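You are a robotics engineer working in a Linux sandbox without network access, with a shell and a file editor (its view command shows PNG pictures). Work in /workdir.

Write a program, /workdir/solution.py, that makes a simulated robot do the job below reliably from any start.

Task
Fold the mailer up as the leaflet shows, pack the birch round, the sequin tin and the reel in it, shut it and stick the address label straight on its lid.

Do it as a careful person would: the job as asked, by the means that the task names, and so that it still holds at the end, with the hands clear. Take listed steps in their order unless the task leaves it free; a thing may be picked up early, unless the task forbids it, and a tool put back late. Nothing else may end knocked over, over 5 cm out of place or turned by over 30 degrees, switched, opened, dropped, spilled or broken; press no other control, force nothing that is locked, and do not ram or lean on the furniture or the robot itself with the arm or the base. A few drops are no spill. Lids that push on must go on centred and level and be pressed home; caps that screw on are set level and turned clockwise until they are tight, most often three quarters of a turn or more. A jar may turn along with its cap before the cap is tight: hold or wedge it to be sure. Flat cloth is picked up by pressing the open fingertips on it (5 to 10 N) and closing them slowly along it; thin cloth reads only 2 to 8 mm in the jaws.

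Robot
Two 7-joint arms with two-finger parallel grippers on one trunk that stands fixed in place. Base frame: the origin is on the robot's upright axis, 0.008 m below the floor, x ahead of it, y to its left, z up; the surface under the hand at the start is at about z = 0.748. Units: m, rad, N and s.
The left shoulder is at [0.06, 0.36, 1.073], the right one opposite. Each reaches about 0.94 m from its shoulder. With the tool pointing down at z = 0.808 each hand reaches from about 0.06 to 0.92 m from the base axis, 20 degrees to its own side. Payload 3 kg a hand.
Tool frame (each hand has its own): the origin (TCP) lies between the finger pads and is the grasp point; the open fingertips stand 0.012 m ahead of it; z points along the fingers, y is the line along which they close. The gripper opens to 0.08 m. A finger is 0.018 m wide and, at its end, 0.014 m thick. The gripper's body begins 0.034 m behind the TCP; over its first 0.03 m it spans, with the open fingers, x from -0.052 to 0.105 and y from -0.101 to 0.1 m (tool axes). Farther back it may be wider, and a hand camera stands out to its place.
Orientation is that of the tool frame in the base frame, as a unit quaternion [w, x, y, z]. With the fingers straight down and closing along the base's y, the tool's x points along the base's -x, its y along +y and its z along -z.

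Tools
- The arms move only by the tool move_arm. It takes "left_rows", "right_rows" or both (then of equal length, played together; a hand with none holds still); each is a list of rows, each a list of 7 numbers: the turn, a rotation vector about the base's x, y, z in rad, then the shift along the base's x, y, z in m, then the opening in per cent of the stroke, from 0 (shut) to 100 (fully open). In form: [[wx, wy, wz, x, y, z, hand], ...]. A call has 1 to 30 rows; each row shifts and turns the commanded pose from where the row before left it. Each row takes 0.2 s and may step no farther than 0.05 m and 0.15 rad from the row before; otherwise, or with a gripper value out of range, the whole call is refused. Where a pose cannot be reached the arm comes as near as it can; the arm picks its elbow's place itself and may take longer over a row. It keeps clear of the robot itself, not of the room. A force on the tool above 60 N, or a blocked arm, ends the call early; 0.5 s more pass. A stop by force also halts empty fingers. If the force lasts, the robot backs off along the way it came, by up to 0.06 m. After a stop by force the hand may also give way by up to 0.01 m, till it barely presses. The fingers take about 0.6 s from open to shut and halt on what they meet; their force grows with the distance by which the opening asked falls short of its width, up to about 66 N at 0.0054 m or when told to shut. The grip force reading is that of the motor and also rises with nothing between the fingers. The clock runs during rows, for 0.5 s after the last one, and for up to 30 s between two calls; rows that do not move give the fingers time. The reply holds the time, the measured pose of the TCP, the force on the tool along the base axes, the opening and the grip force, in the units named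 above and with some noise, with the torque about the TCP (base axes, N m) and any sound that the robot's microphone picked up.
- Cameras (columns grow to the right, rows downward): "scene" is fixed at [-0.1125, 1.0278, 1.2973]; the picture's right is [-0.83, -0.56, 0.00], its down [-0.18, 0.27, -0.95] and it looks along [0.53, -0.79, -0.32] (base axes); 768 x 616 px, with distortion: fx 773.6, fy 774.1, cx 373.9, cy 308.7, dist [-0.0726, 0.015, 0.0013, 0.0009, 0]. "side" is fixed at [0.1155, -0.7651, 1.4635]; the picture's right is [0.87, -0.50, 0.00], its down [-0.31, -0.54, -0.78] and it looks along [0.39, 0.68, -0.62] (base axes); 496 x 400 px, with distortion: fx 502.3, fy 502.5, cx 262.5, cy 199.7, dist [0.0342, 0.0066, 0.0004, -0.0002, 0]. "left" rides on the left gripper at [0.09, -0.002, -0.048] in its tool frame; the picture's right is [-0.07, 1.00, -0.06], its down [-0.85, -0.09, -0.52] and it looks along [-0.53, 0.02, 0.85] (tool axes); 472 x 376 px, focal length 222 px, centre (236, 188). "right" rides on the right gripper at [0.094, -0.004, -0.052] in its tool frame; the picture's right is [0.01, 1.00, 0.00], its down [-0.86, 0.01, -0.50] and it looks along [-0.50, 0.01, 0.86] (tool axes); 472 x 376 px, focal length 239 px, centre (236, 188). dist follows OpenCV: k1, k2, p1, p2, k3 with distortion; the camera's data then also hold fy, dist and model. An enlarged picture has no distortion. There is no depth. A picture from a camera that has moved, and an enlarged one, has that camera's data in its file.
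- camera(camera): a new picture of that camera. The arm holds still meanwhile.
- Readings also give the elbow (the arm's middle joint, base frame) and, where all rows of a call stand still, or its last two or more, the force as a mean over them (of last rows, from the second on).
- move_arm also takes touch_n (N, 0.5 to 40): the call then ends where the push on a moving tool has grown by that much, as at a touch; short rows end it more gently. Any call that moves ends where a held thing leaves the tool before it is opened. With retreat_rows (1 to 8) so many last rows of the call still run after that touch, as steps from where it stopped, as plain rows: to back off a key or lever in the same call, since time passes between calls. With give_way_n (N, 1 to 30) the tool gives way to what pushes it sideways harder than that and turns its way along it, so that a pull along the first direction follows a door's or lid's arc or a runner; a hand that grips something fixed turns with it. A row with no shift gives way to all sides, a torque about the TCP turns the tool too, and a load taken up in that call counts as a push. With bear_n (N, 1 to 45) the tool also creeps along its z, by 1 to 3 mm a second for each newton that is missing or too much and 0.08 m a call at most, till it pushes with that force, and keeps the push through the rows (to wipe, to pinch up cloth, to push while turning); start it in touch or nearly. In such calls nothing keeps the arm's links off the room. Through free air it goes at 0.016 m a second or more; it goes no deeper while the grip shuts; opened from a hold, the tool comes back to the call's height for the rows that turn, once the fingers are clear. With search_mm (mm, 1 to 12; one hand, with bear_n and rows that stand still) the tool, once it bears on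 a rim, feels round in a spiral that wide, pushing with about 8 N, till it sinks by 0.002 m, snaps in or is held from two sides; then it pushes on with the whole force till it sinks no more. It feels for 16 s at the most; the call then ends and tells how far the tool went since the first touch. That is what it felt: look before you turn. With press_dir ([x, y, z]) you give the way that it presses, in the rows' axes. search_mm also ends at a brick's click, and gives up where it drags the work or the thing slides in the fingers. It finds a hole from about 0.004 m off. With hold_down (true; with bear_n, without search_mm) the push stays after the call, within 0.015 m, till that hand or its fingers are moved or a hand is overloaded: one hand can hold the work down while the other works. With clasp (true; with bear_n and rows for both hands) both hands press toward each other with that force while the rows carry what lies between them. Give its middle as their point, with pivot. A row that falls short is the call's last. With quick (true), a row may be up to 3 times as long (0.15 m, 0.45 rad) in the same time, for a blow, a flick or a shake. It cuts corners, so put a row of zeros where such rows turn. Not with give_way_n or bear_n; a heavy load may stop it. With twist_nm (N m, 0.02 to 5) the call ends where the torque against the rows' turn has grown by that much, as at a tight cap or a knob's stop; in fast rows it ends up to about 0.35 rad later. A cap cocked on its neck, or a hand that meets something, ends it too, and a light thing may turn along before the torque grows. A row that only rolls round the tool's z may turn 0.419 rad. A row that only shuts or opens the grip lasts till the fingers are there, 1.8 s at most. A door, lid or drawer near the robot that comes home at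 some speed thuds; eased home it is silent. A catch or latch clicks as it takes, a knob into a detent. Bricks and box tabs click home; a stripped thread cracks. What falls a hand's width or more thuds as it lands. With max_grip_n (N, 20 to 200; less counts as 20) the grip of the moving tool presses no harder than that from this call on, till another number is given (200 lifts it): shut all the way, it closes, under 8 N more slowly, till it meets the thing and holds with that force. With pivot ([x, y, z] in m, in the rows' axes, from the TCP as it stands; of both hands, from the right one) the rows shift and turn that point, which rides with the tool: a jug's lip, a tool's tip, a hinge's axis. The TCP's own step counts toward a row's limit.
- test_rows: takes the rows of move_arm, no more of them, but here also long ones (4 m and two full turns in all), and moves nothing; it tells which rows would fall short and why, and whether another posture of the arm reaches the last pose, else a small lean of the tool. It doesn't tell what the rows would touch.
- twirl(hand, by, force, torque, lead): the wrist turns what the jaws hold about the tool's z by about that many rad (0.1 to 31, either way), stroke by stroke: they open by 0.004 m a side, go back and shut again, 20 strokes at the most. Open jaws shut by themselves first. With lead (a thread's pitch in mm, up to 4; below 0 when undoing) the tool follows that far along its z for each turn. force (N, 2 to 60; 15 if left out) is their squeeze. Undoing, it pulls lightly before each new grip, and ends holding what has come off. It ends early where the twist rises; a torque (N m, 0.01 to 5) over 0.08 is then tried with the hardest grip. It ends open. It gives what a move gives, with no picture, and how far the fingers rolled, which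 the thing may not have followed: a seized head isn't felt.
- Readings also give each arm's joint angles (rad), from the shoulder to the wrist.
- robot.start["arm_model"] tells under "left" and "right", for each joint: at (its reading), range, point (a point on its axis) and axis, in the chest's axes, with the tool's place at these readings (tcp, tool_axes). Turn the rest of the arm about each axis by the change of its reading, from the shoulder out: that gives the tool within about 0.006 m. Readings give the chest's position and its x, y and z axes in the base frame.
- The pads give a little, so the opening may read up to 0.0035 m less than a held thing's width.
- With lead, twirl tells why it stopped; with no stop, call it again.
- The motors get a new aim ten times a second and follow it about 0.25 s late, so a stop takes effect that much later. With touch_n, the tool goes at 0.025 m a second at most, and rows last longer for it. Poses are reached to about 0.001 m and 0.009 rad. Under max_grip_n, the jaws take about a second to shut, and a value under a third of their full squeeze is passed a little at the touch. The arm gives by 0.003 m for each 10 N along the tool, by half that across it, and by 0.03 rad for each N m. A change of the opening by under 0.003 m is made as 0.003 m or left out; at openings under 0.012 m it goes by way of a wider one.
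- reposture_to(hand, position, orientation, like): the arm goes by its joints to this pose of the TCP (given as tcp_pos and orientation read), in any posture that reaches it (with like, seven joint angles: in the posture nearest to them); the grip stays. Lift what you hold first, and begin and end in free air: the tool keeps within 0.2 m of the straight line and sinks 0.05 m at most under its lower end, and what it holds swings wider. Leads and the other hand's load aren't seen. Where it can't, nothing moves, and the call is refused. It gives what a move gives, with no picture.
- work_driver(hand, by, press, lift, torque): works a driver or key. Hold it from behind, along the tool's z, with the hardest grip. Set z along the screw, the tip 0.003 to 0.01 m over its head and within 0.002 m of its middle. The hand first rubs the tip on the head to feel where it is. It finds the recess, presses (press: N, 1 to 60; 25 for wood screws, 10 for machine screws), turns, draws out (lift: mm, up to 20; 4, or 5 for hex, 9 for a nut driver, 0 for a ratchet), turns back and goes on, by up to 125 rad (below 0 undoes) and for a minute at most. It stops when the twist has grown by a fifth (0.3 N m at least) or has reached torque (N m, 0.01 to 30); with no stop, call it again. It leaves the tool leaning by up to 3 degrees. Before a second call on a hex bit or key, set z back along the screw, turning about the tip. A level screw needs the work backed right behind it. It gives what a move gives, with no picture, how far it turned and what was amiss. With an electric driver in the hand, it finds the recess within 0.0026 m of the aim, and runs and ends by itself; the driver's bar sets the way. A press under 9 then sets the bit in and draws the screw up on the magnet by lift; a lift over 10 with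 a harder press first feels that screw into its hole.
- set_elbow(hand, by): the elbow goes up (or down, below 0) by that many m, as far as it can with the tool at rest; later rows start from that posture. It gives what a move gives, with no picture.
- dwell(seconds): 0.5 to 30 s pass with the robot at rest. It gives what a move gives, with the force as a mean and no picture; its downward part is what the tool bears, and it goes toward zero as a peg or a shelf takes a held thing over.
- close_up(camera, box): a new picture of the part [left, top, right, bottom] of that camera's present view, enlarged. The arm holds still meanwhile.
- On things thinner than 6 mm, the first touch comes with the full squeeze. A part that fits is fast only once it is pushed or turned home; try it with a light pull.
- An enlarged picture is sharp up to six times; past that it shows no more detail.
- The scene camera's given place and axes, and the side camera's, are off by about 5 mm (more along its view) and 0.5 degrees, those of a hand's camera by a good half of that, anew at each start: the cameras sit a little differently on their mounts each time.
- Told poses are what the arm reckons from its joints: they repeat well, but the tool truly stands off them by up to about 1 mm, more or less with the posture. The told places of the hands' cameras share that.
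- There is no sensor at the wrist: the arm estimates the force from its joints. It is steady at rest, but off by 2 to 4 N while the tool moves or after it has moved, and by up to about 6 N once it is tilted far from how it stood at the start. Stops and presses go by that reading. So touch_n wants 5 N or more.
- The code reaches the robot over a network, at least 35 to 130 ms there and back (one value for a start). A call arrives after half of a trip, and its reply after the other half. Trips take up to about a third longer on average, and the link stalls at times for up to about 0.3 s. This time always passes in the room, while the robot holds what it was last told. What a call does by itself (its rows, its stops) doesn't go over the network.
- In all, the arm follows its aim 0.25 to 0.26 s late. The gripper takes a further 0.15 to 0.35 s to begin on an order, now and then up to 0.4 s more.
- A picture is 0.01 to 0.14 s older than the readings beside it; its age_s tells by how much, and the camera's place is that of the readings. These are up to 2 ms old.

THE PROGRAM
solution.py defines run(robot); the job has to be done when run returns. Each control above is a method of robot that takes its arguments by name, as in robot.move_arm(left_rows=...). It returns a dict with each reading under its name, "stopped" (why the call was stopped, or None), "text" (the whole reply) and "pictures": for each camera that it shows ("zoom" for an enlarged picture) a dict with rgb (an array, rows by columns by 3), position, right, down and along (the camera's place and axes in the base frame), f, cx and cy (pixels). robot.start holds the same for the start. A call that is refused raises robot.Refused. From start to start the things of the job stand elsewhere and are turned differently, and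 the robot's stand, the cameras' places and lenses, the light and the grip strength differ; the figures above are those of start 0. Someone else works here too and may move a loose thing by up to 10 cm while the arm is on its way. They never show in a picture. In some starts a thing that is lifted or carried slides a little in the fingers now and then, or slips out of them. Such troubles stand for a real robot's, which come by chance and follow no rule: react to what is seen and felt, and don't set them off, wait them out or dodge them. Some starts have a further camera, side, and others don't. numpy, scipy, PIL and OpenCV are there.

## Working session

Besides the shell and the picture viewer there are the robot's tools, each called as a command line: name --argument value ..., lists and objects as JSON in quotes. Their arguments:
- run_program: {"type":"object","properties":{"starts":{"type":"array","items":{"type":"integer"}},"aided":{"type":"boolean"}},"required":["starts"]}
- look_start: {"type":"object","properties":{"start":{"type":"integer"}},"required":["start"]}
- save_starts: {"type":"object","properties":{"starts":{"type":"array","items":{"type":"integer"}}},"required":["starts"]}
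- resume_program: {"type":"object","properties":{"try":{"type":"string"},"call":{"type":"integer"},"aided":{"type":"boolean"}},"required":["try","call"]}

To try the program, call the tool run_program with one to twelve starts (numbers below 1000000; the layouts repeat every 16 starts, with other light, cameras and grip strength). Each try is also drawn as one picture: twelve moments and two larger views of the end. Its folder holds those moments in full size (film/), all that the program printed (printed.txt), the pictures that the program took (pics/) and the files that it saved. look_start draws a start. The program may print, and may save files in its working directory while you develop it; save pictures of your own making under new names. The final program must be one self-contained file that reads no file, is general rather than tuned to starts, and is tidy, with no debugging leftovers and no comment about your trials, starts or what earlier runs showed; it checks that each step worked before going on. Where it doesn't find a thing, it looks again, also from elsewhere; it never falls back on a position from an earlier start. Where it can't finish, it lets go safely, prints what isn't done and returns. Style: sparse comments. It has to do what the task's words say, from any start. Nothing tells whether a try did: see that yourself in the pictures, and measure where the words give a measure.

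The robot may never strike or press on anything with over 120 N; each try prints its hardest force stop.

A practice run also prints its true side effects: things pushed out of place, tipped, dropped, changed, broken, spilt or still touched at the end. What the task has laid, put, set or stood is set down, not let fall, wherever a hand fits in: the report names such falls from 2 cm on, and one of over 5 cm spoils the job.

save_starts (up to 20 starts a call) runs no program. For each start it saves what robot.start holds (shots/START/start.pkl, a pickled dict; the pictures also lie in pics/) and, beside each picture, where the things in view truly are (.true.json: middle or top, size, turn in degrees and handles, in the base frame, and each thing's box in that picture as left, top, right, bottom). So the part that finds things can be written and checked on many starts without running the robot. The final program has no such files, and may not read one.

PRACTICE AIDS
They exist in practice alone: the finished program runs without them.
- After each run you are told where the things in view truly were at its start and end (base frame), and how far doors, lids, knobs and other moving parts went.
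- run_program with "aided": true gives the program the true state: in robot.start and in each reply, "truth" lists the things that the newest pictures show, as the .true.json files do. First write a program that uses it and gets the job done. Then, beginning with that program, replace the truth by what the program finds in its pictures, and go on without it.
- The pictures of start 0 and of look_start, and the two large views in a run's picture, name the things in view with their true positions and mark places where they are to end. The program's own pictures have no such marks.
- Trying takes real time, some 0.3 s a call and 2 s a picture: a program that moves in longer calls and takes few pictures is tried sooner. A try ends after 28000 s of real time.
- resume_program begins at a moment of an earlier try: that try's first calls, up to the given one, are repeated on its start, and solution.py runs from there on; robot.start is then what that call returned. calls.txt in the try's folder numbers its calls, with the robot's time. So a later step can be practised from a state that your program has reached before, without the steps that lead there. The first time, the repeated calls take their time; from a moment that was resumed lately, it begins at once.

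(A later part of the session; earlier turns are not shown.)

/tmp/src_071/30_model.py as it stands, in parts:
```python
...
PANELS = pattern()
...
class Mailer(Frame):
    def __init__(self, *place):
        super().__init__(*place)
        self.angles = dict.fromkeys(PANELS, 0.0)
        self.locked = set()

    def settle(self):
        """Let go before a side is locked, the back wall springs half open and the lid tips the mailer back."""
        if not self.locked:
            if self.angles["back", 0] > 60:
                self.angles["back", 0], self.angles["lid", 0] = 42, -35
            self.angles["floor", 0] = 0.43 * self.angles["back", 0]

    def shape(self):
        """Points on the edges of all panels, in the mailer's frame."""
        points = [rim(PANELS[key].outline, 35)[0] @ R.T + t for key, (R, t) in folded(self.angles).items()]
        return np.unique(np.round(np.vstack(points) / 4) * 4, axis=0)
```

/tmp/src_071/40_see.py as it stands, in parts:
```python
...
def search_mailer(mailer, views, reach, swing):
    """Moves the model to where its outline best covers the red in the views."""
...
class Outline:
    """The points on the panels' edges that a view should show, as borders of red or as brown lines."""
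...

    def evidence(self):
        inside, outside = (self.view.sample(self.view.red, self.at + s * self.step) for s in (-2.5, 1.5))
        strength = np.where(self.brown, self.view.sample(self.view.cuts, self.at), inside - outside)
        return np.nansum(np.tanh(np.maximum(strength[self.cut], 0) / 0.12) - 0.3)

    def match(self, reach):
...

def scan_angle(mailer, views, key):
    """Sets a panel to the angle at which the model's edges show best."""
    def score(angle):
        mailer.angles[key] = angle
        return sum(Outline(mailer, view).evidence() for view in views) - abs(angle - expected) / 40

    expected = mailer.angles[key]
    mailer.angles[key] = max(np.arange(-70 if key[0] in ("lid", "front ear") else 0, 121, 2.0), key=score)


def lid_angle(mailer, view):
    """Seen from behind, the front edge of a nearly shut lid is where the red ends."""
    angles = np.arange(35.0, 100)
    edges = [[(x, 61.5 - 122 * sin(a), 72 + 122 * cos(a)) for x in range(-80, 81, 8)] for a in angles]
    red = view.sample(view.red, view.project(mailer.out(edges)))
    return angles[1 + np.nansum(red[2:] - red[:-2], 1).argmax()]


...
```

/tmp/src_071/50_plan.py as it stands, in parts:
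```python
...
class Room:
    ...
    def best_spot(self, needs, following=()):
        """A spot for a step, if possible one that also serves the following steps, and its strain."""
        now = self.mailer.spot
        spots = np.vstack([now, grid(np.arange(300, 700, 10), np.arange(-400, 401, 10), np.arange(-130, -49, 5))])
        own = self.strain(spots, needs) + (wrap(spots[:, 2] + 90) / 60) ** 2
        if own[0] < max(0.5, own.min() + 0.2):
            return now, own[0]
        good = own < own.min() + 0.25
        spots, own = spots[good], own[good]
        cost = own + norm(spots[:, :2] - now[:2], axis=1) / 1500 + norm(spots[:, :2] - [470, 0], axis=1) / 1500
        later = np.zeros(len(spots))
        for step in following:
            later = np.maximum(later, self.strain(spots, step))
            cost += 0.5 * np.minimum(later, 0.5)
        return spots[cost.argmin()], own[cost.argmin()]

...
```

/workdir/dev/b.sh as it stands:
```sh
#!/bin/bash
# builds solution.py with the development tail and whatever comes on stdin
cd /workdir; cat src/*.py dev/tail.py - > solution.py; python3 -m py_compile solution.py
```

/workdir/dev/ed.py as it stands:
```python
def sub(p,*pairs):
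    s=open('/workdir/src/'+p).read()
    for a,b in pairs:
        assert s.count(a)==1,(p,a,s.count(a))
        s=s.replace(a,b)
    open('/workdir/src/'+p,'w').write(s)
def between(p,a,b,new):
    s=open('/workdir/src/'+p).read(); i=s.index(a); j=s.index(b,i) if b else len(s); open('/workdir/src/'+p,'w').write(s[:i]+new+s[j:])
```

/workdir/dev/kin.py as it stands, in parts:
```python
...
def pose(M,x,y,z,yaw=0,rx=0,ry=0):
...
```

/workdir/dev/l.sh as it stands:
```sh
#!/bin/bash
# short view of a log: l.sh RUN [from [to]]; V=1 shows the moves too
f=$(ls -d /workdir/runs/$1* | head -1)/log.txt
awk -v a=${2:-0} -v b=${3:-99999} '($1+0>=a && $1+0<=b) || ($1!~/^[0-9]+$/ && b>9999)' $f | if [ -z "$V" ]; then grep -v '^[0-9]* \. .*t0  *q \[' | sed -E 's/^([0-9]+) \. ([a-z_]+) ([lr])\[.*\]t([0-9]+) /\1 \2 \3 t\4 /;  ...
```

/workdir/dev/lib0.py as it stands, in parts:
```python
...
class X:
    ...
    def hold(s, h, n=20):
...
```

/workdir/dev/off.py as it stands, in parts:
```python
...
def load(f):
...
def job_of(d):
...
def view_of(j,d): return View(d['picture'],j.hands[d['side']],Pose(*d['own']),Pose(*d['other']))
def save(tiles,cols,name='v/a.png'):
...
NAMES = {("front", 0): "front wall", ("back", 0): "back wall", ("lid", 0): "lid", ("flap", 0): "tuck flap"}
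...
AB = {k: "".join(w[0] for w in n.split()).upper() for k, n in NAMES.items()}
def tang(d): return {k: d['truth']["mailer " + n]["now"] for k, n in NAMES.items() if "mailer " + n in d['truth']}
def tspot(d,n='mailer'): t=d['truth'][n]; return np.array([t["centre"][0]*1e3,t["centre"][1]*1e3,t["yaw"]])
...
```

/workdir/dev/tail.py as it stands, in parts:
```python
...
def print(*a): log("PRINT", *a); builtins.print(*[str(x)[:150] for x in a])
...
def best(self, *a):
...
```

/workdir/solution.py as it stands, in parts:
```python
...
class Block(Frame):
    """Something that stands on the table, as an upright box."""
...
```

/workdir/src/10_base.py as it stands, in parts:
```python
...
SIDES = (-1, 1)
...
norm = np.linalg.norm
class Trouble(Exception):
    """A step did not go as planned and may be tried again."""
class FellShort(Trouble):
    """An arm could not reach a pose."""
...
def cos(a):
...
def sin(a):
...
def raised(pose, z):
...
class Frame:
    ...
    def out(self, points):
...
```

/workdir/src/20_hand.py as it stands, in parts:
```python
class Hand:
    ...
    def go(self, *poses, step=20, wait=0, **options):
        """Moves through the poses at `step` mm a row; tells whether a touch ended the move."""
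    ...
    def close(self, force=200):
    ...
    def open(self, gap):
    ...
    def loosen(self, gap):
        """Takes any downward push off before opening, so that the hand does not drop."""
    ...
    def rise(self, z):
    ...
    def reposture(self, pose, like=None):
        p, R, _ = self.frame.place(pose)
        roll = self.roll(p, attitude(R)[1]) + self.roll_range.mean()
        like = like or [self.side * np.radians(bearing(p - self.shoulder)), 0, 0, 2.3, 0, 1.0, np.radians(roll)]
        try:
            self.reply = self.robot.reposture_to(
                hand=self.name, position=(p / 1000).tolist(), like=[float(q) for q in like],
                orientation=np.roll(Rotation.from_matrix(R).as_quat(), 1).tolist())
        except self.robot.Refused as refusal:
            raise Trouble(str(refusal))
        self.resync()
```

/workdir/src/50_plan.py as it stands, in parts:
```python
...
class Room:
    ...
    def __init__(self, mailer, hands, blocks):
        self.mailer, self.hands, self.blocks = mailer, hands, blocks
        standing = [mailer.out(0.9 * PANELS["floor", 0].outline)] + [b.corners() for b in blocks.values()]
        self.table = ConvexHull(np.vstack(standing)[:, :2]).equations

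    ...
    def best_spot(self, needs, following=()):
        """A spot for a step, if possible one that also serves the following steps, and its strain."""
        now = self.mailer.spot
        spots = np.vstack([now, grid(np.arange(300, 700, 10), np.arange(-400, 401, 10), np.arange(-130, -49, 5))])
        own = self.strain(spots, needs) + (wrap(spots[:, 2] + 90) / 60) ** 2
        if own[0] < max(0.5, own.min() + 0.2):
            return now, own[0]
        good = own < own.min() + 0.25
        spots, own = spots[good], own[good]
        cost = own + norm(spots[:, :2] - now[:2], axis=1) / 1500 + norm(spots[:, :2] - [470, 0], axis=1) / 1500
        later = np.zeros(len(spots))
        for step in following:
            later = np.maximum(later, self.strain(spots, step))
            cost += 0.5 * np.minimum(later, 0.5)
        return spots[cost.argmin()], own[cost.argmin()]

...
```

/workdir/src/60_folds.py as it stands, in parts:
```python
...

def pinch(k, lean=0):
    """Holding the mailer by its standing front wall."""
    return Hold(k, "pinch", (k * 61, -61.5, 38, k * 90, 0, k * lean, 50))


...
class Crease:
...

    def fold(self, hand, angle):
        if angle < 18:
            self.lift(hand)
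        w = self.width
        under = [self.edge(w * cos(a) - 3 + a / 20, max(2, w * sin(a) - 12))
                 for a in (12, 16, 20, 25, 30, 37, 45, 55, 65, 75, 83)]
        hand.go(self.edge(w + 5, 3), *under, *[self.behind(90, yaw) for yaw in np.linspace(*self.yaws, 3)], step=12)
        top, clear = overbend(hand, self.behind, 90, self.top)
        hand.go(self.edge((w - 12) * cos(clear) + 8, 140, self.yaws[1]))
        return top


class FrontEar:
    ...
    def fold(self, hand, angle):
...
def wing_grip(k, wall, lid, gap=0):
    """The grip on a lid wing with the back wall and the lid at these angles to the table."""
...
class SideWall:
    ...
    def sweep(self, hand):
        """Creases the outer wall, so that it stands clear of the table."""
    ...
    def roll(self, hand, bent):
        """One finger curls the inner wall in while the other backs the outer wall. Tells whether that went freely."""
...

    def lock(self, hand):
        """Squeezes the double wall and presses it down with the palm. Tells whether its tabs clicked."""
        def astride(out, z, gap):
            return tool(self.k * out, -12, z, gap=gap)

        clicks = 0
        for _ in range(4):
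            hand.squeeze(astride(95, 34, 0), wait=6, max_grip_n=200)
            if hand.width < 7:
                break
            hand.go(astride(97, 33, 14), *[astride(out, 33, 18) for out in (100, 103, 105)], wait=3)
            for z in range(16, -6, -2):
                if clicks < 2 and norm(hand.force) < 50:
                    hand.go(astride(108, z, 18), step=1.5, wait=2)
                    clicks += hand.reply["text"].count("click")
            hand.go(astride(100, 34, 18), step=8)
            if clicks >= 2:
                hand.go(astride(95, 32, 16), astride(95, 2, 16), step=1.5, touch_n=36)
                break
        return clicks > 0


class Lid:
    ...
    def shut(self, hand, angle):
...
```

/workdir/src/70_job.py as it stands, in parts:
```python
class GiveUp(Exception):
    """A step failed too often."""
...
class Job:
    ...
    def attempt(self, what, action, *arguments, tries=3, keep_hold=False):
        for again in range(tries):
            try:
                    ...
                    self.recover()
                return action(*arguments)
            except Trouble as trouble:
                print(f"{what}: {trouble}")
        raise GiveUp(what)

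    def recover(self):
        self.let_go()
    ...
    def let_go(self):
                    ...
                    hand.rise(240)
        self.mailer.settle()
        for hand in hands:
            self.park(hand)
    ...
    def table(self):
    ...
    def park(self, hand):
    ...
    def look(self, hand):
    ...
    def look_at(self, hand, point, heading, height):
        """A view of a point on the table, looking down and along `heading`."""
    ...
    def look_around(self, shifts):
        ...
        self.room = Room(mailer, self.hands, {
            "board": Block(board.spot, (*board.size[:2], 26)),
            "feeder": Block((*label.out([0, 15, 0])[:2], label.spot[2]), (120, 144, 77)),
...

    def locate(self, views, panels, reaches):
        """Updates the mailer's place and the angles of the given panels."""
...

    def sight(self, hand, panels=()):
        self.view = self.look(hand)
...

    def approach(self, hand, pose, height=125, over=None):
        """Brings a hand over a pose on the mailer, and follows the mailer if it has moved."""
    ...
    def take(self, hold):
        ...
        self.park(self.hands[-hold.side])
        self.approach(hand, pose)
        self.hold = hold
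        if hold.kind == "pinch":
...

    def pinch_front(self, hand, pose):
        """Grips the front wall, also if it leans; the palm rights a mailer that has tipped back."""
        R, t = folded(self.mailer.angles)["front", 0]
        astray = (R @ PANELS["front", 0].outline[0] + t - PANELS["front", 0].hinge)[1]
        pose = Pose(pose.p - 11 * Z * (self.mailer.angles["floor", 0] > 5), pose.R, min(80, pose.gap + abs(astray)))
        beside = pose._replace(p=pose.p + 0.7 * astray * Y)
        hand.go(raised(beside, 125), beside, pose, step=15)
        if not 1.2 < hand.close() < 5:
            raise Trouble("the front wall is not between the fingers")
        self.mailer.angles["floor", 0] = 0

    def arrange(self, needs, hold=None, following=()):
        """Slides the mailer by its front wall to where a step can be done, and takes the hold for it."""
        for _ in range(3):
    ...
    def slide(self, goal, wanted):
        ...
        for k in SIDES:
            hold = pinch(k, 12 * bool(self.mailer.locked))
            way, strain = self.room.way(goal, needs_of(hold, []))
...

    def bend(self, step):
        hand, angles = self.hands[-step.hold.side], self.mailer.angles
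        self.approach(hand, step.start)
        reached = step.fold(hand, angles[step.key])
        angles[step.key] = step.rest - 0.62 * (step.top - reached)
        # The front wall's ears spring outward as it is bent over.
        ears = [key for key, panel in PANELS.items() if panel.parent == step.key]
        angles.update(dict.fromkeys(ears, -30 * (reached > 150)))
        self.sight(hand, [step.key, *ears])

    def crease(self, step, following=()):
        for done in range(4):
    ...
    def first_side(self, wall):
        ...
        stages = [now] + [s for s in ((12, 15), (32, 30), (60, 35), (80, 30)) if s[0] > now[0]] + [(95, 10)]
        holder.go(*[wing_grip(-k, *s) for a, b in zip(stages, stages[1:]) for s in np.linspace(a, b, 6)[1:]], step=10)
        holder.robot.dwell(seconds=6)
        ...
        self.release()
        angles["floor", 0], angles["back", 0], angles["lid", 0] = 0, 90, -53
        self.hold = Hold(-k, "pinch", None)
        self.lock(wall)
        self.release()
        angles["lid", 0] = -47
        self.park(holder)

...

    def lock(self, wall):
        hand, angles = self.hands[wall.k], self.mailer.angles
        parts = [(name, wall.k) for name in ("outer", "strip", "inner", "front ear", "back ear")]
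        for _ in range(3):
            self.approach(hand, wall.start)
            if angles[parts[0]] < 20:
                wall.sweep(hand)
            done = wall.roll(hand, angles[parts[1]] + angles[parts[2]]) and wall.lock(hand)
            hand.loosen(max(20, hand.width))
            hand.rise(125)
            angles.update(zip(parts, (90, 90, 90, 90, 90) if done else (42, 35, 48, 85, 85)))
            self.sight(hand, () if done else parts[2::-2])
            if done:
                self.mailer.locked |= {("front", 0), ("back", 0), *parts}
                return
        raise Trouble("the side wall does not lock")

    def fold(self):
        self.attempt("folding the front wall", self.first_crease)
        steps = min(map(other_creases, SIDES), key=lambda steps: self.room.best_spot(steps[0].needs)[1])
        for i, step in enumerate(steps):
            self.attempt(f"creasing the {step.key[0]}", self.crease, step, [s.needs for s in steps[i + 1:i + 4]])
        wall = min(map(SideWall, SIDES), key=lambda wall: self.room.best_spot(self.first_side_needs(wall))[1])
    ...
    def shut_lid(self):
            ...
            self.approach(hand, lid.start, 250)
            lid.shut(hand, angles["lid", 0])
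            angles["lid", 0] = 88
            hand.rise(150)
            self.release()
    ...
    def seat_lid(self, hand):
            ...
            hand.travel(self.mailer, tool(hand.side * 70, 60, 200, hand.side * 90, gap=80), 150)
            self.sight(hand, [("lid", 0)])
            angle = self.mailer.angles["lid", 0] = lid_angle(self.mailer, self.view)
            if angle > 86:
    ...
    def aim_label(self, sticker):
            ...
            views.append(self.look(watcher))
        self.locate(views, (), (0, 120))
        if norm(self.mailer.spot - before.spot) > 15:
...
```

```bash
cd /workdir && cat > dev/rec.py <<'E'
exec(open('dev/off.py').read())
def pairs(pat='0[67][13]_start*'):
    last=None
    for f in sorted(glob.glob(f'/workdir/runs/{pat}/v*.pkl')):
        d=pickle.load(open(f,'rb'))
        if 'find_mailer' in d['who']:
            if d['side']==1: yield load(last),load(f)
            last=f
E
cat > /tmp/r1.py <<'E'
exec(open('dev/rec.py').read())
T=[]
for a,b in pairs():
    A=tang(b)
    if b['angles']['back',0]<5: continue
    print(b['file'][14:-4],'t',b['truth']['mailer']['tilt'],round(b['angles']['floor',0]),(b['spot']-tspot(b)).round(),len(b['locked'])," ".join(f"{AB[k]}:{b['angles'][k]:.0f}/{v:.0f}{'' if 'mailer '+NAMES[k] in a['fresh']|b['fresh'] else '?'}" for k,v in A.items() if abs(b['angles'][k]-v)>7))
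    if b['file'][14:-4] in('063_start102/v273','071_start102/v310','071_start108/v269'): T+=[a['picture']['rgb'],b['picture']['rgb']]
save(T[::2]+T[1::2],3)
E
python3 /tmp/r1.py
```

```text
061_start10/v066 t 0 0 [63. -3. 26.] 12 
061_start10/v100 t 0 0 [-0.  1. -0.] 12 LLW:79/92 RLW:78/92
063_start100/v503 t 0 0 [-2.  0. -0.] 12 L:91/82 TF:84/96
063_start100/v537 t 0 0 [-2.  0. -0.] 12 TF:85/95 LLW:78/92 RLW:78/89
063_start102/v273 t 20 0 [ 52. -20.  -0.] 0 BW:90/41 L:-65/-34?
063_start102/v295 t 0 0 [-2. -5. -0.] 0 FW:115/90 L:-63/-35 LLW:102/92 LIW:55/44 RFE:120/83 RLW:103/90 ROW:10/0 RIW:54/42
063_start99/v230 t 17 0 [24. -3. -0.] 0 BW:89/43 L:-65/-40? ROW:0/41 RWT:0/53 RIW:45/24
063_start99/v256 t 15 0 [-2. -1.  0.] 0 FW:108/86 L:-60/-40? LIW:57/44 RFE:76/84 ROW:63/40 RWT:0/53 RIW:43/24
071_start101/v296 t 11 18 [19. -1.  1.] 0 L:-35/-54? ROW:90/50 RWT:90/35 RIW:90/72
071_start101/v335 t 11 18 [ 2. -0. -0.] 0 L:-35/-52? RFE:18/87 ROW:93/49 RWT:90/35 RIW:90/72
071_start101/v391 t 12 0 [-0. -1.  0.] 7 BW:91/46 L:-47/-70? ROW:89/50 RWT:5/36 RIW:50/71
071_start101/v401 t 12 0 [-0. -1.  0.] 7 BW:91/46 L:-47/-70? ROW:89/50 RWT:5/36 RIW:50/71
071_start102/v259 t 21 18 [ 58. -24.   1.] 0 
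071_start102/v310 t 20 18 [ 52. -19.   0.] 0 LOW:38/45
071_start105/v363 t 0 0 [-0.  1. -0.] 12 ROW:90/44 RWT:90/52 RIW:90/22
071_start105/v466 t 0 0 [-2.  8. -0.] 12 ROW:90/32? RWT:90/52 RIW:90/21
071_start105/v481 t 0 0 [0. 0. 0.] 12 ROW:90/32? RWT:90/52 RIW:90/21
071_start107/v257 t 15 18 [1. 0. 1.] 0 L:-35/-46? ROW:0/50 RWT:0/19 RIW:45/72
071_start107/v336 t 14 18 [-0.  0. -0.] 0 L:-35/-47? RWT:5/19 RIW:50/72
071_start107/v391 t 14 0 [ 1. -0.  0.] 7 BW:91/45 L:-47/-64? ROW:80/50 RWT:5/19 RIW:50/72
071_start107/v401 t 14 0 [ 1. -0.  0.] 7 BW:91/45 L:-47/-64? ROW:80/50 RWT:5/19 RIW:50/72
071_start108/v269 t 55 0 [ 6.  3. -1.] 7 
071_start108/v279 t 55 0 [ 6.  3. -1.] 7 
071_start110/v255 t 15 18 [-1.  0.  0.] 0 L:-35/-47? LWT:0/8 LIW:47/38 ROW:54/43 RWT:5/15
071_start110/v308 t 14 18 [-2. -1. -0.] 0 L:-35/-48? LWT:0/8 ROW:61/44 RWT:5/51 RIW:50/27
071_start111/v328 t 0 0 [0. 0. 0.] 7 LWT:5/52 LIW:50/29
071_start111/v352 t 0 0 [ 0.  0. -0.] 7 LOW:58/44 LWT:5/52 LIW:51/29
071_start99/v263 t 11 0 [-1.  0. -0.] 7 BW:92/42 L:-47/-68? LOW:118/42 LWT:5/46
071_start99/v273 t 11 0 [-1.  0. -0.] 7 BW:92/42 L:-47/-68? LOW:118/42 LWT:5/46
```

View /workdir/v/a.png

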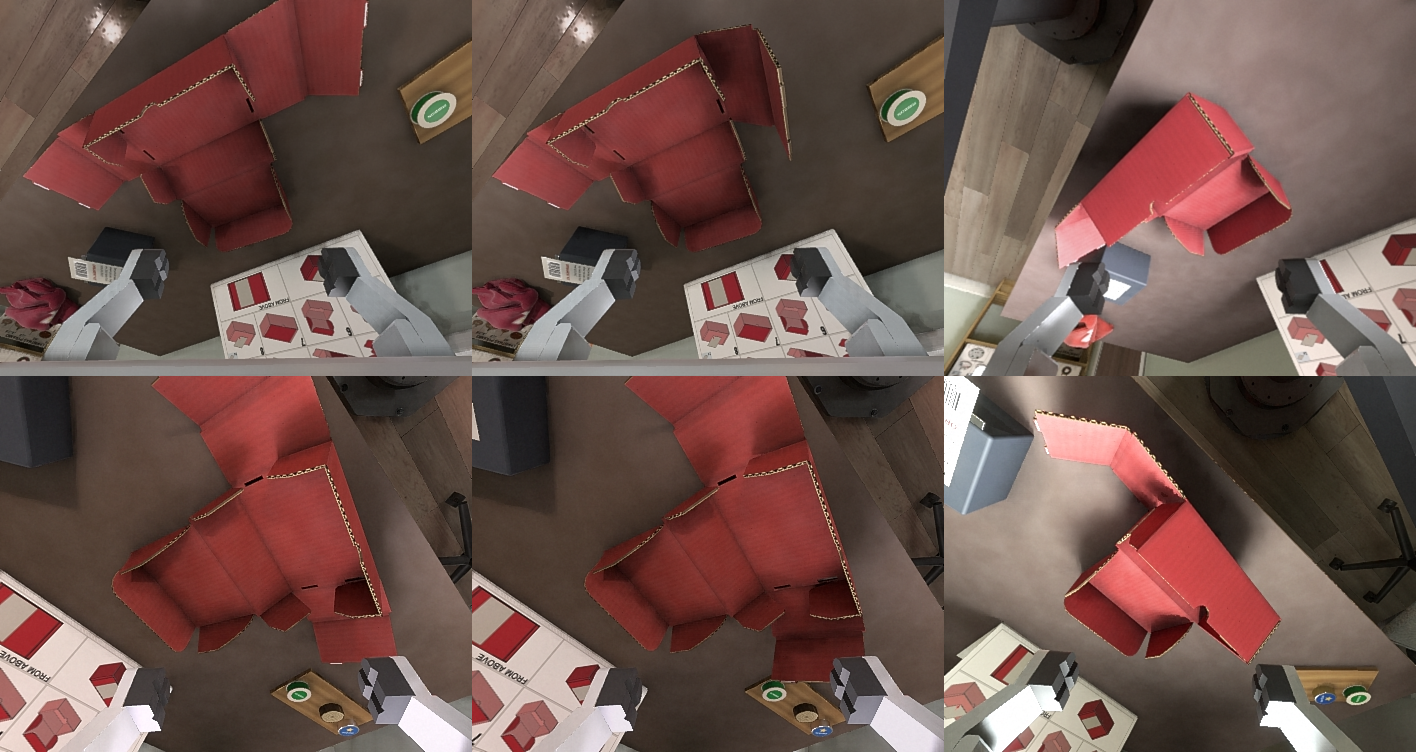

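```bash
cd /workdir && python3 - <<'E'
exec(open('dev/ed.py').read())
between('30_model.py','    def settle(self):','    def shape(self):','''    def tip_back(self, tilt):
        """Left alone with its back wall creased, the mailer may tip till its lid's end meets the table."""
        wall = self.angles["back", 0] - tilt
        self.angles["floor", 0], self.angles["lid", 0] = tilt, -wall - np.degrees(np.arcsin(69 / 120 * sin(wall)))

    def tilts(self):
        """By how much the mailer may have tipped back when let go; None stands for no change."""
        if self.locked:
            return None, 55
        return (15, 11, 20, 5, 0) if self.angles["back", 0] else (None,)

''')
sub('40_see.py',('''    def evidence(self):
''','''    def evidence(self, panels):
'''),('''        return np.nansum(np.tanh(np.maximum(strength[self.cut], 0) / 0.12) - 0.3)
''','''        counted = self.cut & np.isin(self.owner, [list(PANELS).index(key) for key in panels])
        return np.nansum(np.tanh(np.maximum(strength[counted], 0) / 0.12) - 0.3)
'''))
between('40_see.py','def scan_angle(','def lid_angle(','''def scan_angles(mailer, views, panels):
    """Sets the panels, one after another, to the angles at which the model's edges show best."""
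    def score(angle):
        mailer.angles[key] = angle
        return sum(Outline(mailer, view).evidence(settled) for view in views) - abs(angle - expected) / 20

    settled = set(PANELS) - set(panels)
    for key in panels:
        settled.add(key)
        expected = mailer.angles[key]
        mailer.angles[key] = max(np.arange(-70 if key[0] in ("lid", "front ear") else 0, 121, 2.0), key=score)


''')
between('70_job.py','    def locate(self','    def sight(self','''    def locate(self, views, panels, reaches, tilts=(None,)):
        """Updates the mailer's place and the angles of the given panels."""
        mailer = self.mailer
        fits = [(0.48, mailer.spot, dict(mailer.angles))]
        for tilt, reach in product(tilts, reaches):
            mailer.spot = fits[0][1]
            mailer.angles.update(fits[0][2])
            if tilt is not None:
                mailer.tip_back(tilt)
            if reach:
                search_mailer(mailer, views, reach, 40)
                search_mailer(mailer, views, reach, 40)
                fit_mailer(mailer, views)
            scan_angles(mailer, views, panels)
            fits.append((fit_mailer(mailer, views), mailer.spot, dict(mailer.angles)))
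            if fits[-1][0] > 0.65:
                break
        share, mailer.spot, angles = max(fits, key=lambda fit: fit[0])
        mailer.angles.update(angles)
        if share == fits[0][0]:
            raise Trouble("the mailer does not look as expected")

''')
E
cat > /tmp/r2.py <<'E'
exec(open('dev/rec.py').read())
from multiprocessing import Pool
_f=fit_mailer; Q=[]
def fit_mailer(*a): q=_f(*a); Q.append(round(q,2)); return q
def one(ab):
    a,b=ab; A=tang(b); j=job_of(b); m=j.mailer; t=b['truth']['mailer']['tilt']; un=[]; Q.clear(); t0=time.time()
    if b['angles']['back',0]<5: return
    m.angles.update({k:v for k,v in A.items() if k[0] in('front','front ear','wing','flap','back ear','outer','inner','strip')})
    m.locked={k for k in m.locked if A['back',0]>80 and (k[1]==0 or A['outer',k[1]]>85)}
    m.angles['back',0]=90 if m.locked else 43; m.angles['floor',0]=0
    if m.locked: un=[('lid',0)]
    for k in SIDES:
        if 10<A['outer',k]<85: m.angles.update({('outer',k):42,('strip',k):25,('inner',k):55}); un+=[('outer',k),('inner',k)]
    try: j.locate([view_of(j,a),view_of(j,b)],un,(150,0),m.tilts()); r='ok'
    except Trouble: r='FAIL'
    for k in SIDES: A['inner',k]+=A.pop(('strip',k))-m.angles['strip',k]
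    return f"{b['file'][14:-4]} {r} {max(Q)} n{len(Q)} t{t}/{m.angles['floor',0]:.0f} {(m.spot-tspot(b)).round()} "+" ".join(f"{AB[k]}:{m.angles[k]:.0f}/{v:.0f}" for k,v in A.items() if abs(m.angles[k]-v)>5 and k[0]!='lid')+f" {time.time()-t0:.0f}s"
for r in Pool(4).map(one,list(pairs())):
    if r: print(r)
E
OMP_NUM_THREADS=1 python3 /tmp/r2.py
```

```text
061_start10/v066 ok 0.78 n2 t0/0 [-0. -0. -0.]  5s
061_start10/v100 ok 0.86 n2 t0/0 [-0.  1. -0.]  5s
063_start100/v503 ok 0.88 n2 t0/0 [-1.  0. -0.]  5s
063_start100/v537 ok 0.89 n2 t0/0 [-2.  0. -0.]  5s
063_start102/v273 ok 0.95 n2 t20/20 [-3.  0. -0.]  2s
063_start102/v295 ok 0.91 n2 t0/0 [ 0. -1.  0.]  2s
063_start99/v230 ok 0.85 n2 t17/17 [-3.  1. -0.]  6s
063_start99/v256 ok 0.89 n2 t15/15 [-2.  0.  0.]  6s
071_start101/v296 ok 0.86 n2 t11/11 [-1. -0.  0.]  6s
071_start101/v335 ok 0.84 n2 t11/11 [-2.  0. -0.]  6s
071_start101/v391 ok 0.85 n2 t12/12 [-2.  0.  0.]  6s
071_start101/v401 ok 0.82 n2 t12/12 [-2.  0.  0.]  6s
071_start102/v259 ok 0.95 n2 t21/21 [-3.  1.  0.]  2s
071_start102/v310 ok 0.91 n2 t20/20 [-2.  0.  0.]  6s
071_start105/v363 ok 0.86 n2 t0/0 [ 0.  0. -0.]  9s
071_start105/v466 ok 0.9 n2 t0/0 [0. 0. 0.] RIW:55/49 9s
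071_start105/v481 ok 0.87 n2 t0/0 [-0. -0. -0.]  9s
071_start107/v257 ok 0.91 n2 t15/15 [-2. -0.  0.]  6s
071_start107/v336 ok 0.89 n2 t14/14 [-1.  0. -0.]  6s
071_start107/v391 ok 0.89 n2 t14/14 [-1.  0. -0.]  6s
071_start107/v401 ok 0.9 n2 t14/14 [-1.  0. -0.]  6s
071_start108/v269 ok 0.87 n5 t55/55 [-25.   2.   0.]  14s
071_start108/v279 ok 0.86 n5 t55/55 [-25.   2.   0.]  9s
071_start110/v255 ok 0.87 n2 t15/15 [-2.  1.  0.]  6s
071_start110/v308 ok 0.86 n2 t14/14 [-1.  1. -0.]  6s
071_start111/v328 ok 0.89 n2 t0/0 [ 1. -1.  1.]  8s
071_start111/v352 ok 0.91 n2 t0/0 [ 1. -1.  0.]  6s
071_start99/v263 ok 0.9 n2 t11/11 [-1.  0. -0.]  5s
071_start99/v273 ok 0.9 n2 t11/11 [-2. -0. -0.]  5s
```

```bash
cd /workdir && python3 - <<'E'
exec(open('dev/ed.py').read())
between('30_model.py','        self.locked = set()','    def shape(self):','''        self.locked, self.unsure = set(), []

    def expect(self, angles):
        """Sets guessed angles, which the next look has to find out."""
        self.angles.update(angles)
        self.unsure = [key for key in PANELS if key in angles or key in self.unsure]

    def let_spring(self):
        """Let go before a side is locked, the raised back wall springs half open."""
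        if not self.locked and self.angles["back", 0] > 60:
            self.expect({("back", 0): 43, ("lid", 0): -40})

    def tipped(self):
        """The angles if the lid's weight has tipped the mailer back, so that the lid's end lies on the table."""
        tilt = self.angles["back", 0] * (0.61 if self.locked else 0.35)
        wall = self.angles["back", 0] - tilt
        return {("floor", 0): tilt, ("lid", 0): -wall - np.degrees(np.arcsin(69 / 120 * sin(wall)))}

''')
sub('40_see.py',('''    settled = set(PANELS) - set(panels)
    for key in panels:
''','''    settled = set(PANELS) - set(mailer.unsure)
    for key in mailer.unsure:
'''),("def scan_angles(mailer, views, panels):","def scan_angles(mailer, views):"),("Sets the panels, one after another, to","Sets the guessed panels, one after another, to"))
between('70_job.py','    def locate(self','    def approach(self','''    def locate(self, views):
        """Updates the mailer's place and the angles of its panels."""
        mailer = self.mailer
        fits = [(0.48, mailer.spot, dict(mailer.angles))]
        may_tip = not self.hold and mailer.angles["back", 0] > 0 > mailer.angles["lid", 0]
        for guess, reach in product([{}] + may_tip * [mailer.tipped()], (0, 140)):
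            mailer.spot = fits[0][1]
            mailer.angles.update({**fits[0][2], **guess})
            if reach:
                search_mailer(mailer, views, reach, 40)
                search_mailer(mailer, views, reach, 40)
                fit_mailer(mailer, views)
            scan_angles(mailer, views)
            fits.append((fit_mailer(mailer, views), mailer.spot, dict(mailer.angles)))
            if fits[-1][0] > 0.65:
                break
        share, mailer.spot, angles = max(fits, key=lambda fit: fit[0])
        mailer.angles.update(angles)
        if share == fits[0][0]:
            raise Trouble("the mailer does not look as expected")
        mailer.unsure = []

    def sight(self, hand):
        self.view = self.look(hand)
        self.locate([self.view])

    def find_mailer(self):
        views = []
        for k, hand in self.hands.items():
            self.park(self.hands[-k])
            views.append(self.look_at(hand, self.mailer.out([k * 60, 0, 0]), k * 45, 260))
        self.locate(views)

''')
sub('70_job.py',('''        self.mailer.settle()
        for hand in hands:''','''        self.mailer.let_spring()
        for hand in hands:'''),('''            self.mailer.settle()
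''',''),
('''            except Trouble as trouble:
                print(f"{what}: {trouble}")
        raise GiveUp(what)''','''            except Trouble as trouble:
                print(f"{what}: {trouble}")
                if self.room and isinstance(trouble, FellShort):
                    self.room.shunned.append(self.mailer.spot)
        raise GiveUp(what)'''),
('''        self.approach(hand, pose)
        self.hold = hold''','''        self.approach(hand, pose, 125 + self.mailer.angles["floor", 0])
        self.hold = hold'''))
between('70_job.py','    def pinch_front(self','    def arrange(','''    def pinch_front(self, hand, pose):
        """Grips the front wall, guiding it upright first if it leans or the mailer has tipped back."""
        angles, poses = self.mailer.angles, []
        for tilt, wall in np.linspace((angles["floor", 0], angles["front", 0]), (0, 90), 6):
            depth = np.interp(abs(tilt + wall - 90), (0, 25, 55), (42 if angles["floor", 0] else 31, 35, 12))
            poses.append(pose._replace(p=pose.p + [0, 123 * (1 - cos(tilt)) - 69 * cos(tilt + wall),
                                                   123 * sin(tilt) + 69 * sin(tilt + wall) - 38 - depth]))
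        hand.go(raised(poses[0], 125 + angles["floor", 0]), *poses, step=15)
        if not 1.2 < hand.close() < 5:
            raise Trouble("the front wall is not between the fingers")
        angles["floor", 0] = 0

''')
between('70_job.py','    def bend(self','    def crease(','''    def bend(self, step):
        hand, mailer = self.hands[-step.hold.side], self.mailer
        self.approach(hand, step.start)
        angle = mailer.angles[step.key]
        # The front wall's ears spring outward as it is bent over.
        mailer.expect({step.key: step.rest, **{key: -30 for key in PANELS if PANELS[key].parent == step.key}})
        mailer.angles[step.key] -= 0.62 * (step.top - step.fold(hand, angle))
        self.sight(hand)

''')
sub('70_job.py',('''        holder.go(*[wing_grip(-k, *s) for a, b''','''        angles["back", 0], angles["lid", 0] = 90, -53
        holder.go(*[wing_grip(-k, *s) for a, b'''),
('''        angles["floor", 0], angles["back", 0], angles["lid", 0] = 0, 90, -53
''',''),
('''        angles["lid", 0] = -47
''','''        self.mailer.expect({("lid", 0): -47})
'''),
('''            lid.shut(hand, angles["lid", 0])
            angles["lid", 0] = 88
''','''            angle = angles["lid", 0]
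            self.mailer.expect({("lid", 0): 88})
            lid.shut(hand, angle)
'''),
('''            self.sight(hand, [("lid", 0)])
''','''            self.mailer.expect({("lid", 0): 88})
            self.sight(hand)
'''),
("self.locate(views, (), (0, 120))","self.locate(views)"))
between('70_job.py','    def lock(self','    def fold(self','''    def lock(self, wall):
        hand, mailer = self.hands[wall.k], self.mailer
        outer, strip, inner, *ears = [(name, wall.k) for name in ("outer", "strip", "inner", "front ear", "back ear")]
        for _ in range(3):
            self.approach(hand, wall.start)
            flat, bent = mailer.angles[outer] < 20, mailer.angles[strip] + mailer.angles[inner]
            mailer.angles[strip] = 25
            mailer.expect({outer: 42, inner: 55})
            if flat:
                wall.sweep(hand)
            done = wall.roll(hand, bent) and wall.lock(hand)
            hand.loosen(max(20, hand.width))
            hand.rise(125)
            if done:
                sprung = dict(mailer.angles), mailer.locked, mailer.unsure
                mailer.lock(outer, strip, inner, *ears, ("front", 0), ("back", 0))
                with suppress(Trouble):
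                    return self.sight(hand)
                mailer.angles, mailer.locked, mailer.unsure = sprung
        raise Trouble("the side wall does not lock")

''')
sub('30_model.py',('''    def let_spring(self):''','''    def lock(self, *panels):
        self.angles.update(dict.fromkeys(panels, 90))
        self.locked, self.unsure = self.locked | set(panels), []

    def let_spring(self):'''))
sub('50_plan.py',("self.mailer, self.hands, self.blocks = mailer, hands, blocks","self.mailer, self.hands, self.blocks, self.shunned = mailer, hands, blocks, []"),
('''/ 60) ** 2
''','''/ 60) ** 2
        own += sum(np.exp(-(((spots - spot) / (70, 70, 20)) ** 2).sum(1)) for spot in self.shunned)
'''))
sub('20_hand.py',("raise Trouble(str(refusal))","raise FellShort(str(refusal))"))
sub('60_folds.py',("def pinch(k, lean=0):","def pinch(k, lean=8):"))
sub('70_job.py',("hold = pinch(k, 12 * bool(self.mailer.locked))","hold = pinch(k, 12 if self.mailer.locked else 8)"))
E
grep -n "angles" src/70_job.py | grep -v "mailer.angles\[" ; V=1 dev/l.sh 071_start105 100 113 | grep -B3 -A1 "reach" | cut -c1-250; dev/l.sh 071_start103 | grep -B6 -A3 MOVED | cut -c1-200 | head -40
```

```text
60:            if abs(hand.reading("joint angles")[2]) > 0.5:
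118:        """Updates the mailer's place and the angles of its panels."""
120:        fits = [(0.48, mailer.spot, dict(mailer.angles))]
124:            mailer.angles.update({**fits[0][2], **guess})
129:            scan_angles(mailer, views)
130:            fits.append((fit_mailer(mailer, views), mailer.spot, dict(mailer.angles)))
133:        share, mailer.spot, angles = max(fits, key=lambda fit: fit[0])
134:        mailer.angles.update(angles)
184:        angles, poses = self.mailer.angles, []
185:        for tilt, wall in np.linspace((angles["floor", 0], angles["front", 0]), (0, 90), 6):
186:            depth = np.interp(abs(tilt + wall - 90), (0, 25, 55), (42 if angles["floor", 0] else 31, 35, 12))
189:        hand.go(raised(poses[0], 125 + angles["floor", 0]), *poses, step=15)
192:        angles["floor", 0] = 0
259:        steps, angles = front_creases(), self.mailer.angles
260:        if angles["front", 0] < 48:
265:        if angles["front", 0] < 48:
279:        k, angles = wall.k, self.mailer.angles
282:        now = (angles["back", 0], angles["back", 0] + angles["lid", 0])
291:        angles["back", 0], angles["lid", 0] = 90, -53
327:                sprung = dict(mailer.angles), mailer.locked, mailer.unsure
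331:                mailer.angles, mailer.locked, mailer.unsure = sprung
456:        lid, angles = self.choose_lid(), self.mailer.angles
458:        if angles["lid", 0] < 68:
461:            angle = angles["lid", 0]
100 . lift r[149.2 88.7 37.4] F[7 -3 6] w0.0 M[546 31 -125]t0 RBE=41
101 . lift r[169.3 88.7 24.3] F[0 1 2] w0.0 M[546 31 -125]t0 RBE=20
102 . fold r[109.3 88.9 47.4] F[2 1 1] w0.0 M[546 32 -125]t0 RBE=91 right hand out of reach, approached as far as the arm can: row 17 (row 17: the arm would meet the other arm; short by 0.0 m and 0.07 rad)
102 PRINT creasing the back ear: the right hand fell short
104 . open r[109.8 88.5 46.5] F[2 1 1] w14.8 M[546 32 -125]t0 RBE=101
105 . rise r[109.8 88.5 46.5] F[3 1 2] w14.8 M[546 32 -125]t0 right hand out of reach, approached as far as the arm can: row 1 (row 1: the arm would meet the other arm; short by 0.028 m and 0.0 rad)
106 . rise r[109.8 88.5 46.5] F[2 1 1] w14.8 M[546 32 -125]t0 right hand out of reach, approached as far as the arm can: row 1 (row 1: the arm would meet the other arm; short by 0.018 m and 0.0 rad)
108 . open l[-73.2 108.3 4.7] F[-2 -2 25] w80.0 M[546 32 -125]t0
138 overbend r RFE=84
140 fit 0.89 err [1.1 0.1 0. ] 
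140 == creasing the wing cpu 28
140 spot [500.1 -149.9 -80. ] 0.03 stay
145 fit 0.92 err [1.3 0.8 -0.1] 
150 fit 0.93 err [2. -0.2 0.3] 
152 MOVED goods board [0.572, 0.185, 0.739] [0.573, 0.198, 0.739]
155 lift l LLW=41
156 lift l LLW=20
157 fold l LLW=85
```

```bash
cd /workdir && python3 - <<'E'
exec(open('dev/ed.py').read())
sub('70_job.py',('''                sprung = dict(mailer.angles), mailer.locked, mailer.unsure
''','''                angles, locked, unsure = dict(mailer.angles), mailer.locked, mailer.unsure
'''),('''                mailer.angles, mailer.locked, mailer.unsure = sprung
''','''                mailer.angles.update(angles)
                mailer.locked, mailer.unsure = locked, unsure
'''))
sub('50_plan.py',("+ 90) / 60) ** 2","+ 90) / 50) ** 2"),("max(0.5, own.min() + 0.2)","max(0.35, own.min() + 0.2)"),("own.min() + 0.25","own.min() + 0.18"))
E
cat > dev/mv.py <<'E'
# what moved between the views of a run
import glob,pickle,sys,numpy as np
for r in sorted(glob.glob(f'/workdir/runs/{sys.argv[1]}*')):
    last={}
    for f in sorted(glob.glob(r+'/v*.pkl')):
        d=pickle.load(open(f,'rb'))
        for n in ('goods board','birch round','sequin tin','reel','label feeder','leaflet'):
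            if n in d['fresh']:
                c=np.array(d['truth'][n]['centre'])*1e3
                if n in last and 2.5<np.linalg.norm(c-last[n][1])<125: print(r[14:],n,last[n][0],f[-7:-4],(c-last[n][1]).round())
                last[n]=f[-7:-4],c
E
python3 dev/mv.py 071; python3 dev/mv.py 063
```

```text
071_start103 birch round 053 063 [3. 7. 0.]
071_start103 sequin tin 053 063 [ 0. 22.  0.]
071_start103 reel 053 063 [ 2. 14.  0.]
071_start103 goods board 028 293 [ 1. 13.  0.]
071_start103 birch round 307 313 [  7.   7. -86.]
071_start103 sequin tin 335 341 [  6.   3. -85.]
071_start103 reel 363 369 [ 35.  29. -83.]
071_start103 birch round 392 406 [-14.   4.   0.]
071_start103 sequin tin 392 406 [-13.   4.   0.]
071_start103 reel 392 406 [-12.   5.   0.]
071_start103 birch round 427 444 [-2. -2.  0.]
071_start103 sequin tin 427 444 [-2. -3.  0.]
071_start103 reel 427 444 [-2. -3.  0.]
071_start105 birch round 348 351 [52.  5.  0.]
071_start105 birch round 386 392 [  8.   4. -87.]
071_start105 sequin tin 414 420 [  3.   8. -85.]
071_start105 reel 442 448 [ 42.  14. -87.]
063_start100 birch round 346 352 [ 10.   2. -85.]
063_start100 sequin tin 374 380 [  6.  -2. -88.]
063_start100 reel 402 408 [ 45.   1. -83.]
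063_start102 birch round 064 077 [2. 2. 0.]
063_start102 reel 064 077 [3. 2. 0.]
063_start102 birch round 087 100 [2. 4. 0.]
063_start102 sequin tin 087 100 [1. 4. 0.]
063_start102 reel 087 100 [4. 4. 0.]
063_start96 birch round 318 324 [  9.   1. -87.]
063_start96 sequin tin 346 352 [  6.  -2. -86.]
063_start96 reel 374 380 [ 43.  -5. -85.]
063_start96 birch round 385 397 [-37.  85.   0.]
063_start96 sequin tin 385 397 [-23.  85.   0.]
063_start96 reel 385 397 [-30.  92.   0.]
063_start97 birch round 284 290 [  8.   0. -86.]
063_start97 sequin tin 312 318 [  7.  -2. -85.]
063_start97 reel 340 346 [ 44.  -4. -85.]
063_start97 birch round 357 366 [-8.  2.  0.]
063_start97 sequin tin 357 366 [-3.  1.  0.]
063_start97 reel 357 366 [-5.  3.  0.]
063_start97 birch round 406 426 [ 3. -2.  0.]
063_start97 sequin tin 406 426 [ 2. -2.  0.]
063_start97 reel 406 426 [ 3. -3.  0.]
063_start98 birch round 312 318 [  9.   1. -86.]
063_start98 sequin tin 340 346 [  7.  -1. -84.]
063_start98 reel 368 374 [ 44.  -3. -84.]
```

```bash
cd /workdir && V=1 dev/l.sh 071_start103 44 66 | grep -v "travel\|approach" | cut -c1-170; grep plate runs/071_start103/log.txt | head -5
```

```text
44 . overbend l[-80.5 -17.7 32.3] F[-3 -6 17] w0.0 M[505 -276 -70]t0 FW=147 LFE=-27 RFE=-27
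46 . overbend l[-82.4 -85.1 56.7] F[-1 1 -1] w0.0 M[504 -276 -70]t0 FW=90
47 . fold l[-82.9 -92. 139.9] F[-1 1 0] w0.0 M[504 -276 -70]t0
48 fit 0.93 err [0.6 0.1 0.4] RFE:-30/-26
48 spot [480. -150. -90.] 0.00 
48 spot [530. -150. -75.] 0.06 
48 spot [430. -120. -70.] 0.12 
48 spot [420. -110. -85.] 0.08 
48 == creasing the flap cpu 12
48 spot [420. -110. -85.] 0.08 
48 way 20 3.97
48 way 20 3.97
49 . rise r[118.3 39.6 113.1] F[1 0 1] w79.9 M[503 -276 -70]t0
50 . rise r[582.8 -372.9 125. ] F[1 -1 -1] w79.9 M[503 -276 -70]t0
53 fit 0.90 err [0.4 -0.2 0.4] 
55 . pinch_front l[-60.7 -62. 38.3] F[0 0 1] w49.6 M[503 -276 -70]t0
56 . close l[-60.7 -62. 38.4] F[0 0 1] w3.0 M[503 -276 -70]t0
57 . slide l[364. -79.9 39.5] F[1 -1 0] w3.0 M[434 -131 -81]t1
58 . slide l[352.9 -55.2 38.1] F[0 1 1] w3.0 M[420 -110 -85]t0
59 . open l[-61. -61.4 38.1] F[-1 1 1] w30.0 M[420 -110 -85]t0
60 . rise l[-61.2 -62. 127.4] F[1 1 -1] w30.0 M[420 -110 -85]t0
63 fit 0.86 err [0.4 -0. 0.2] 
65 . take l[-71.8 104.4 8.8] F[1 0 0] w79.9 M[420 -110 -85]t0
66 . bear l[-70.7 105.6 4.4] F[-6 -4 24] w79.9 M[420 -110 -85]t0
19   plate (110, 252, 9) [594.5 188.2 -80.4] [101.6 221.1   8.9]
19   plate (76, 114, 75) [ 1.1 -0.6 -0.1] [ 77.5 115.6  74.6]
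19   plate (420, 50, 5) [ 809.8 -399.5 -100. ] [429.8  50.3   4.8]
23   plate (76, 114, 75) [ 0.6 -0.6  0.2] [ 76.4 114.5  75. ]
28   plate (110, 252, 9) [588.2 187.8 -80.2] [101.4 234.5   8.7]
```

```bash
cd /workdir && python3 - <<'E'
exec(open('dev/ed.py').read())
sub('70_job.py',('Block(board.spot, (*board.size[:2], 26))','Block(board.spot, np.maximum(board.size, (108, 262, 26)))'))
E
dev/b.sh </dev/null && python3 -m pyflakes solution.py 2>/dev/null | grep -v redefinition | head
```

```text
(no output)
```

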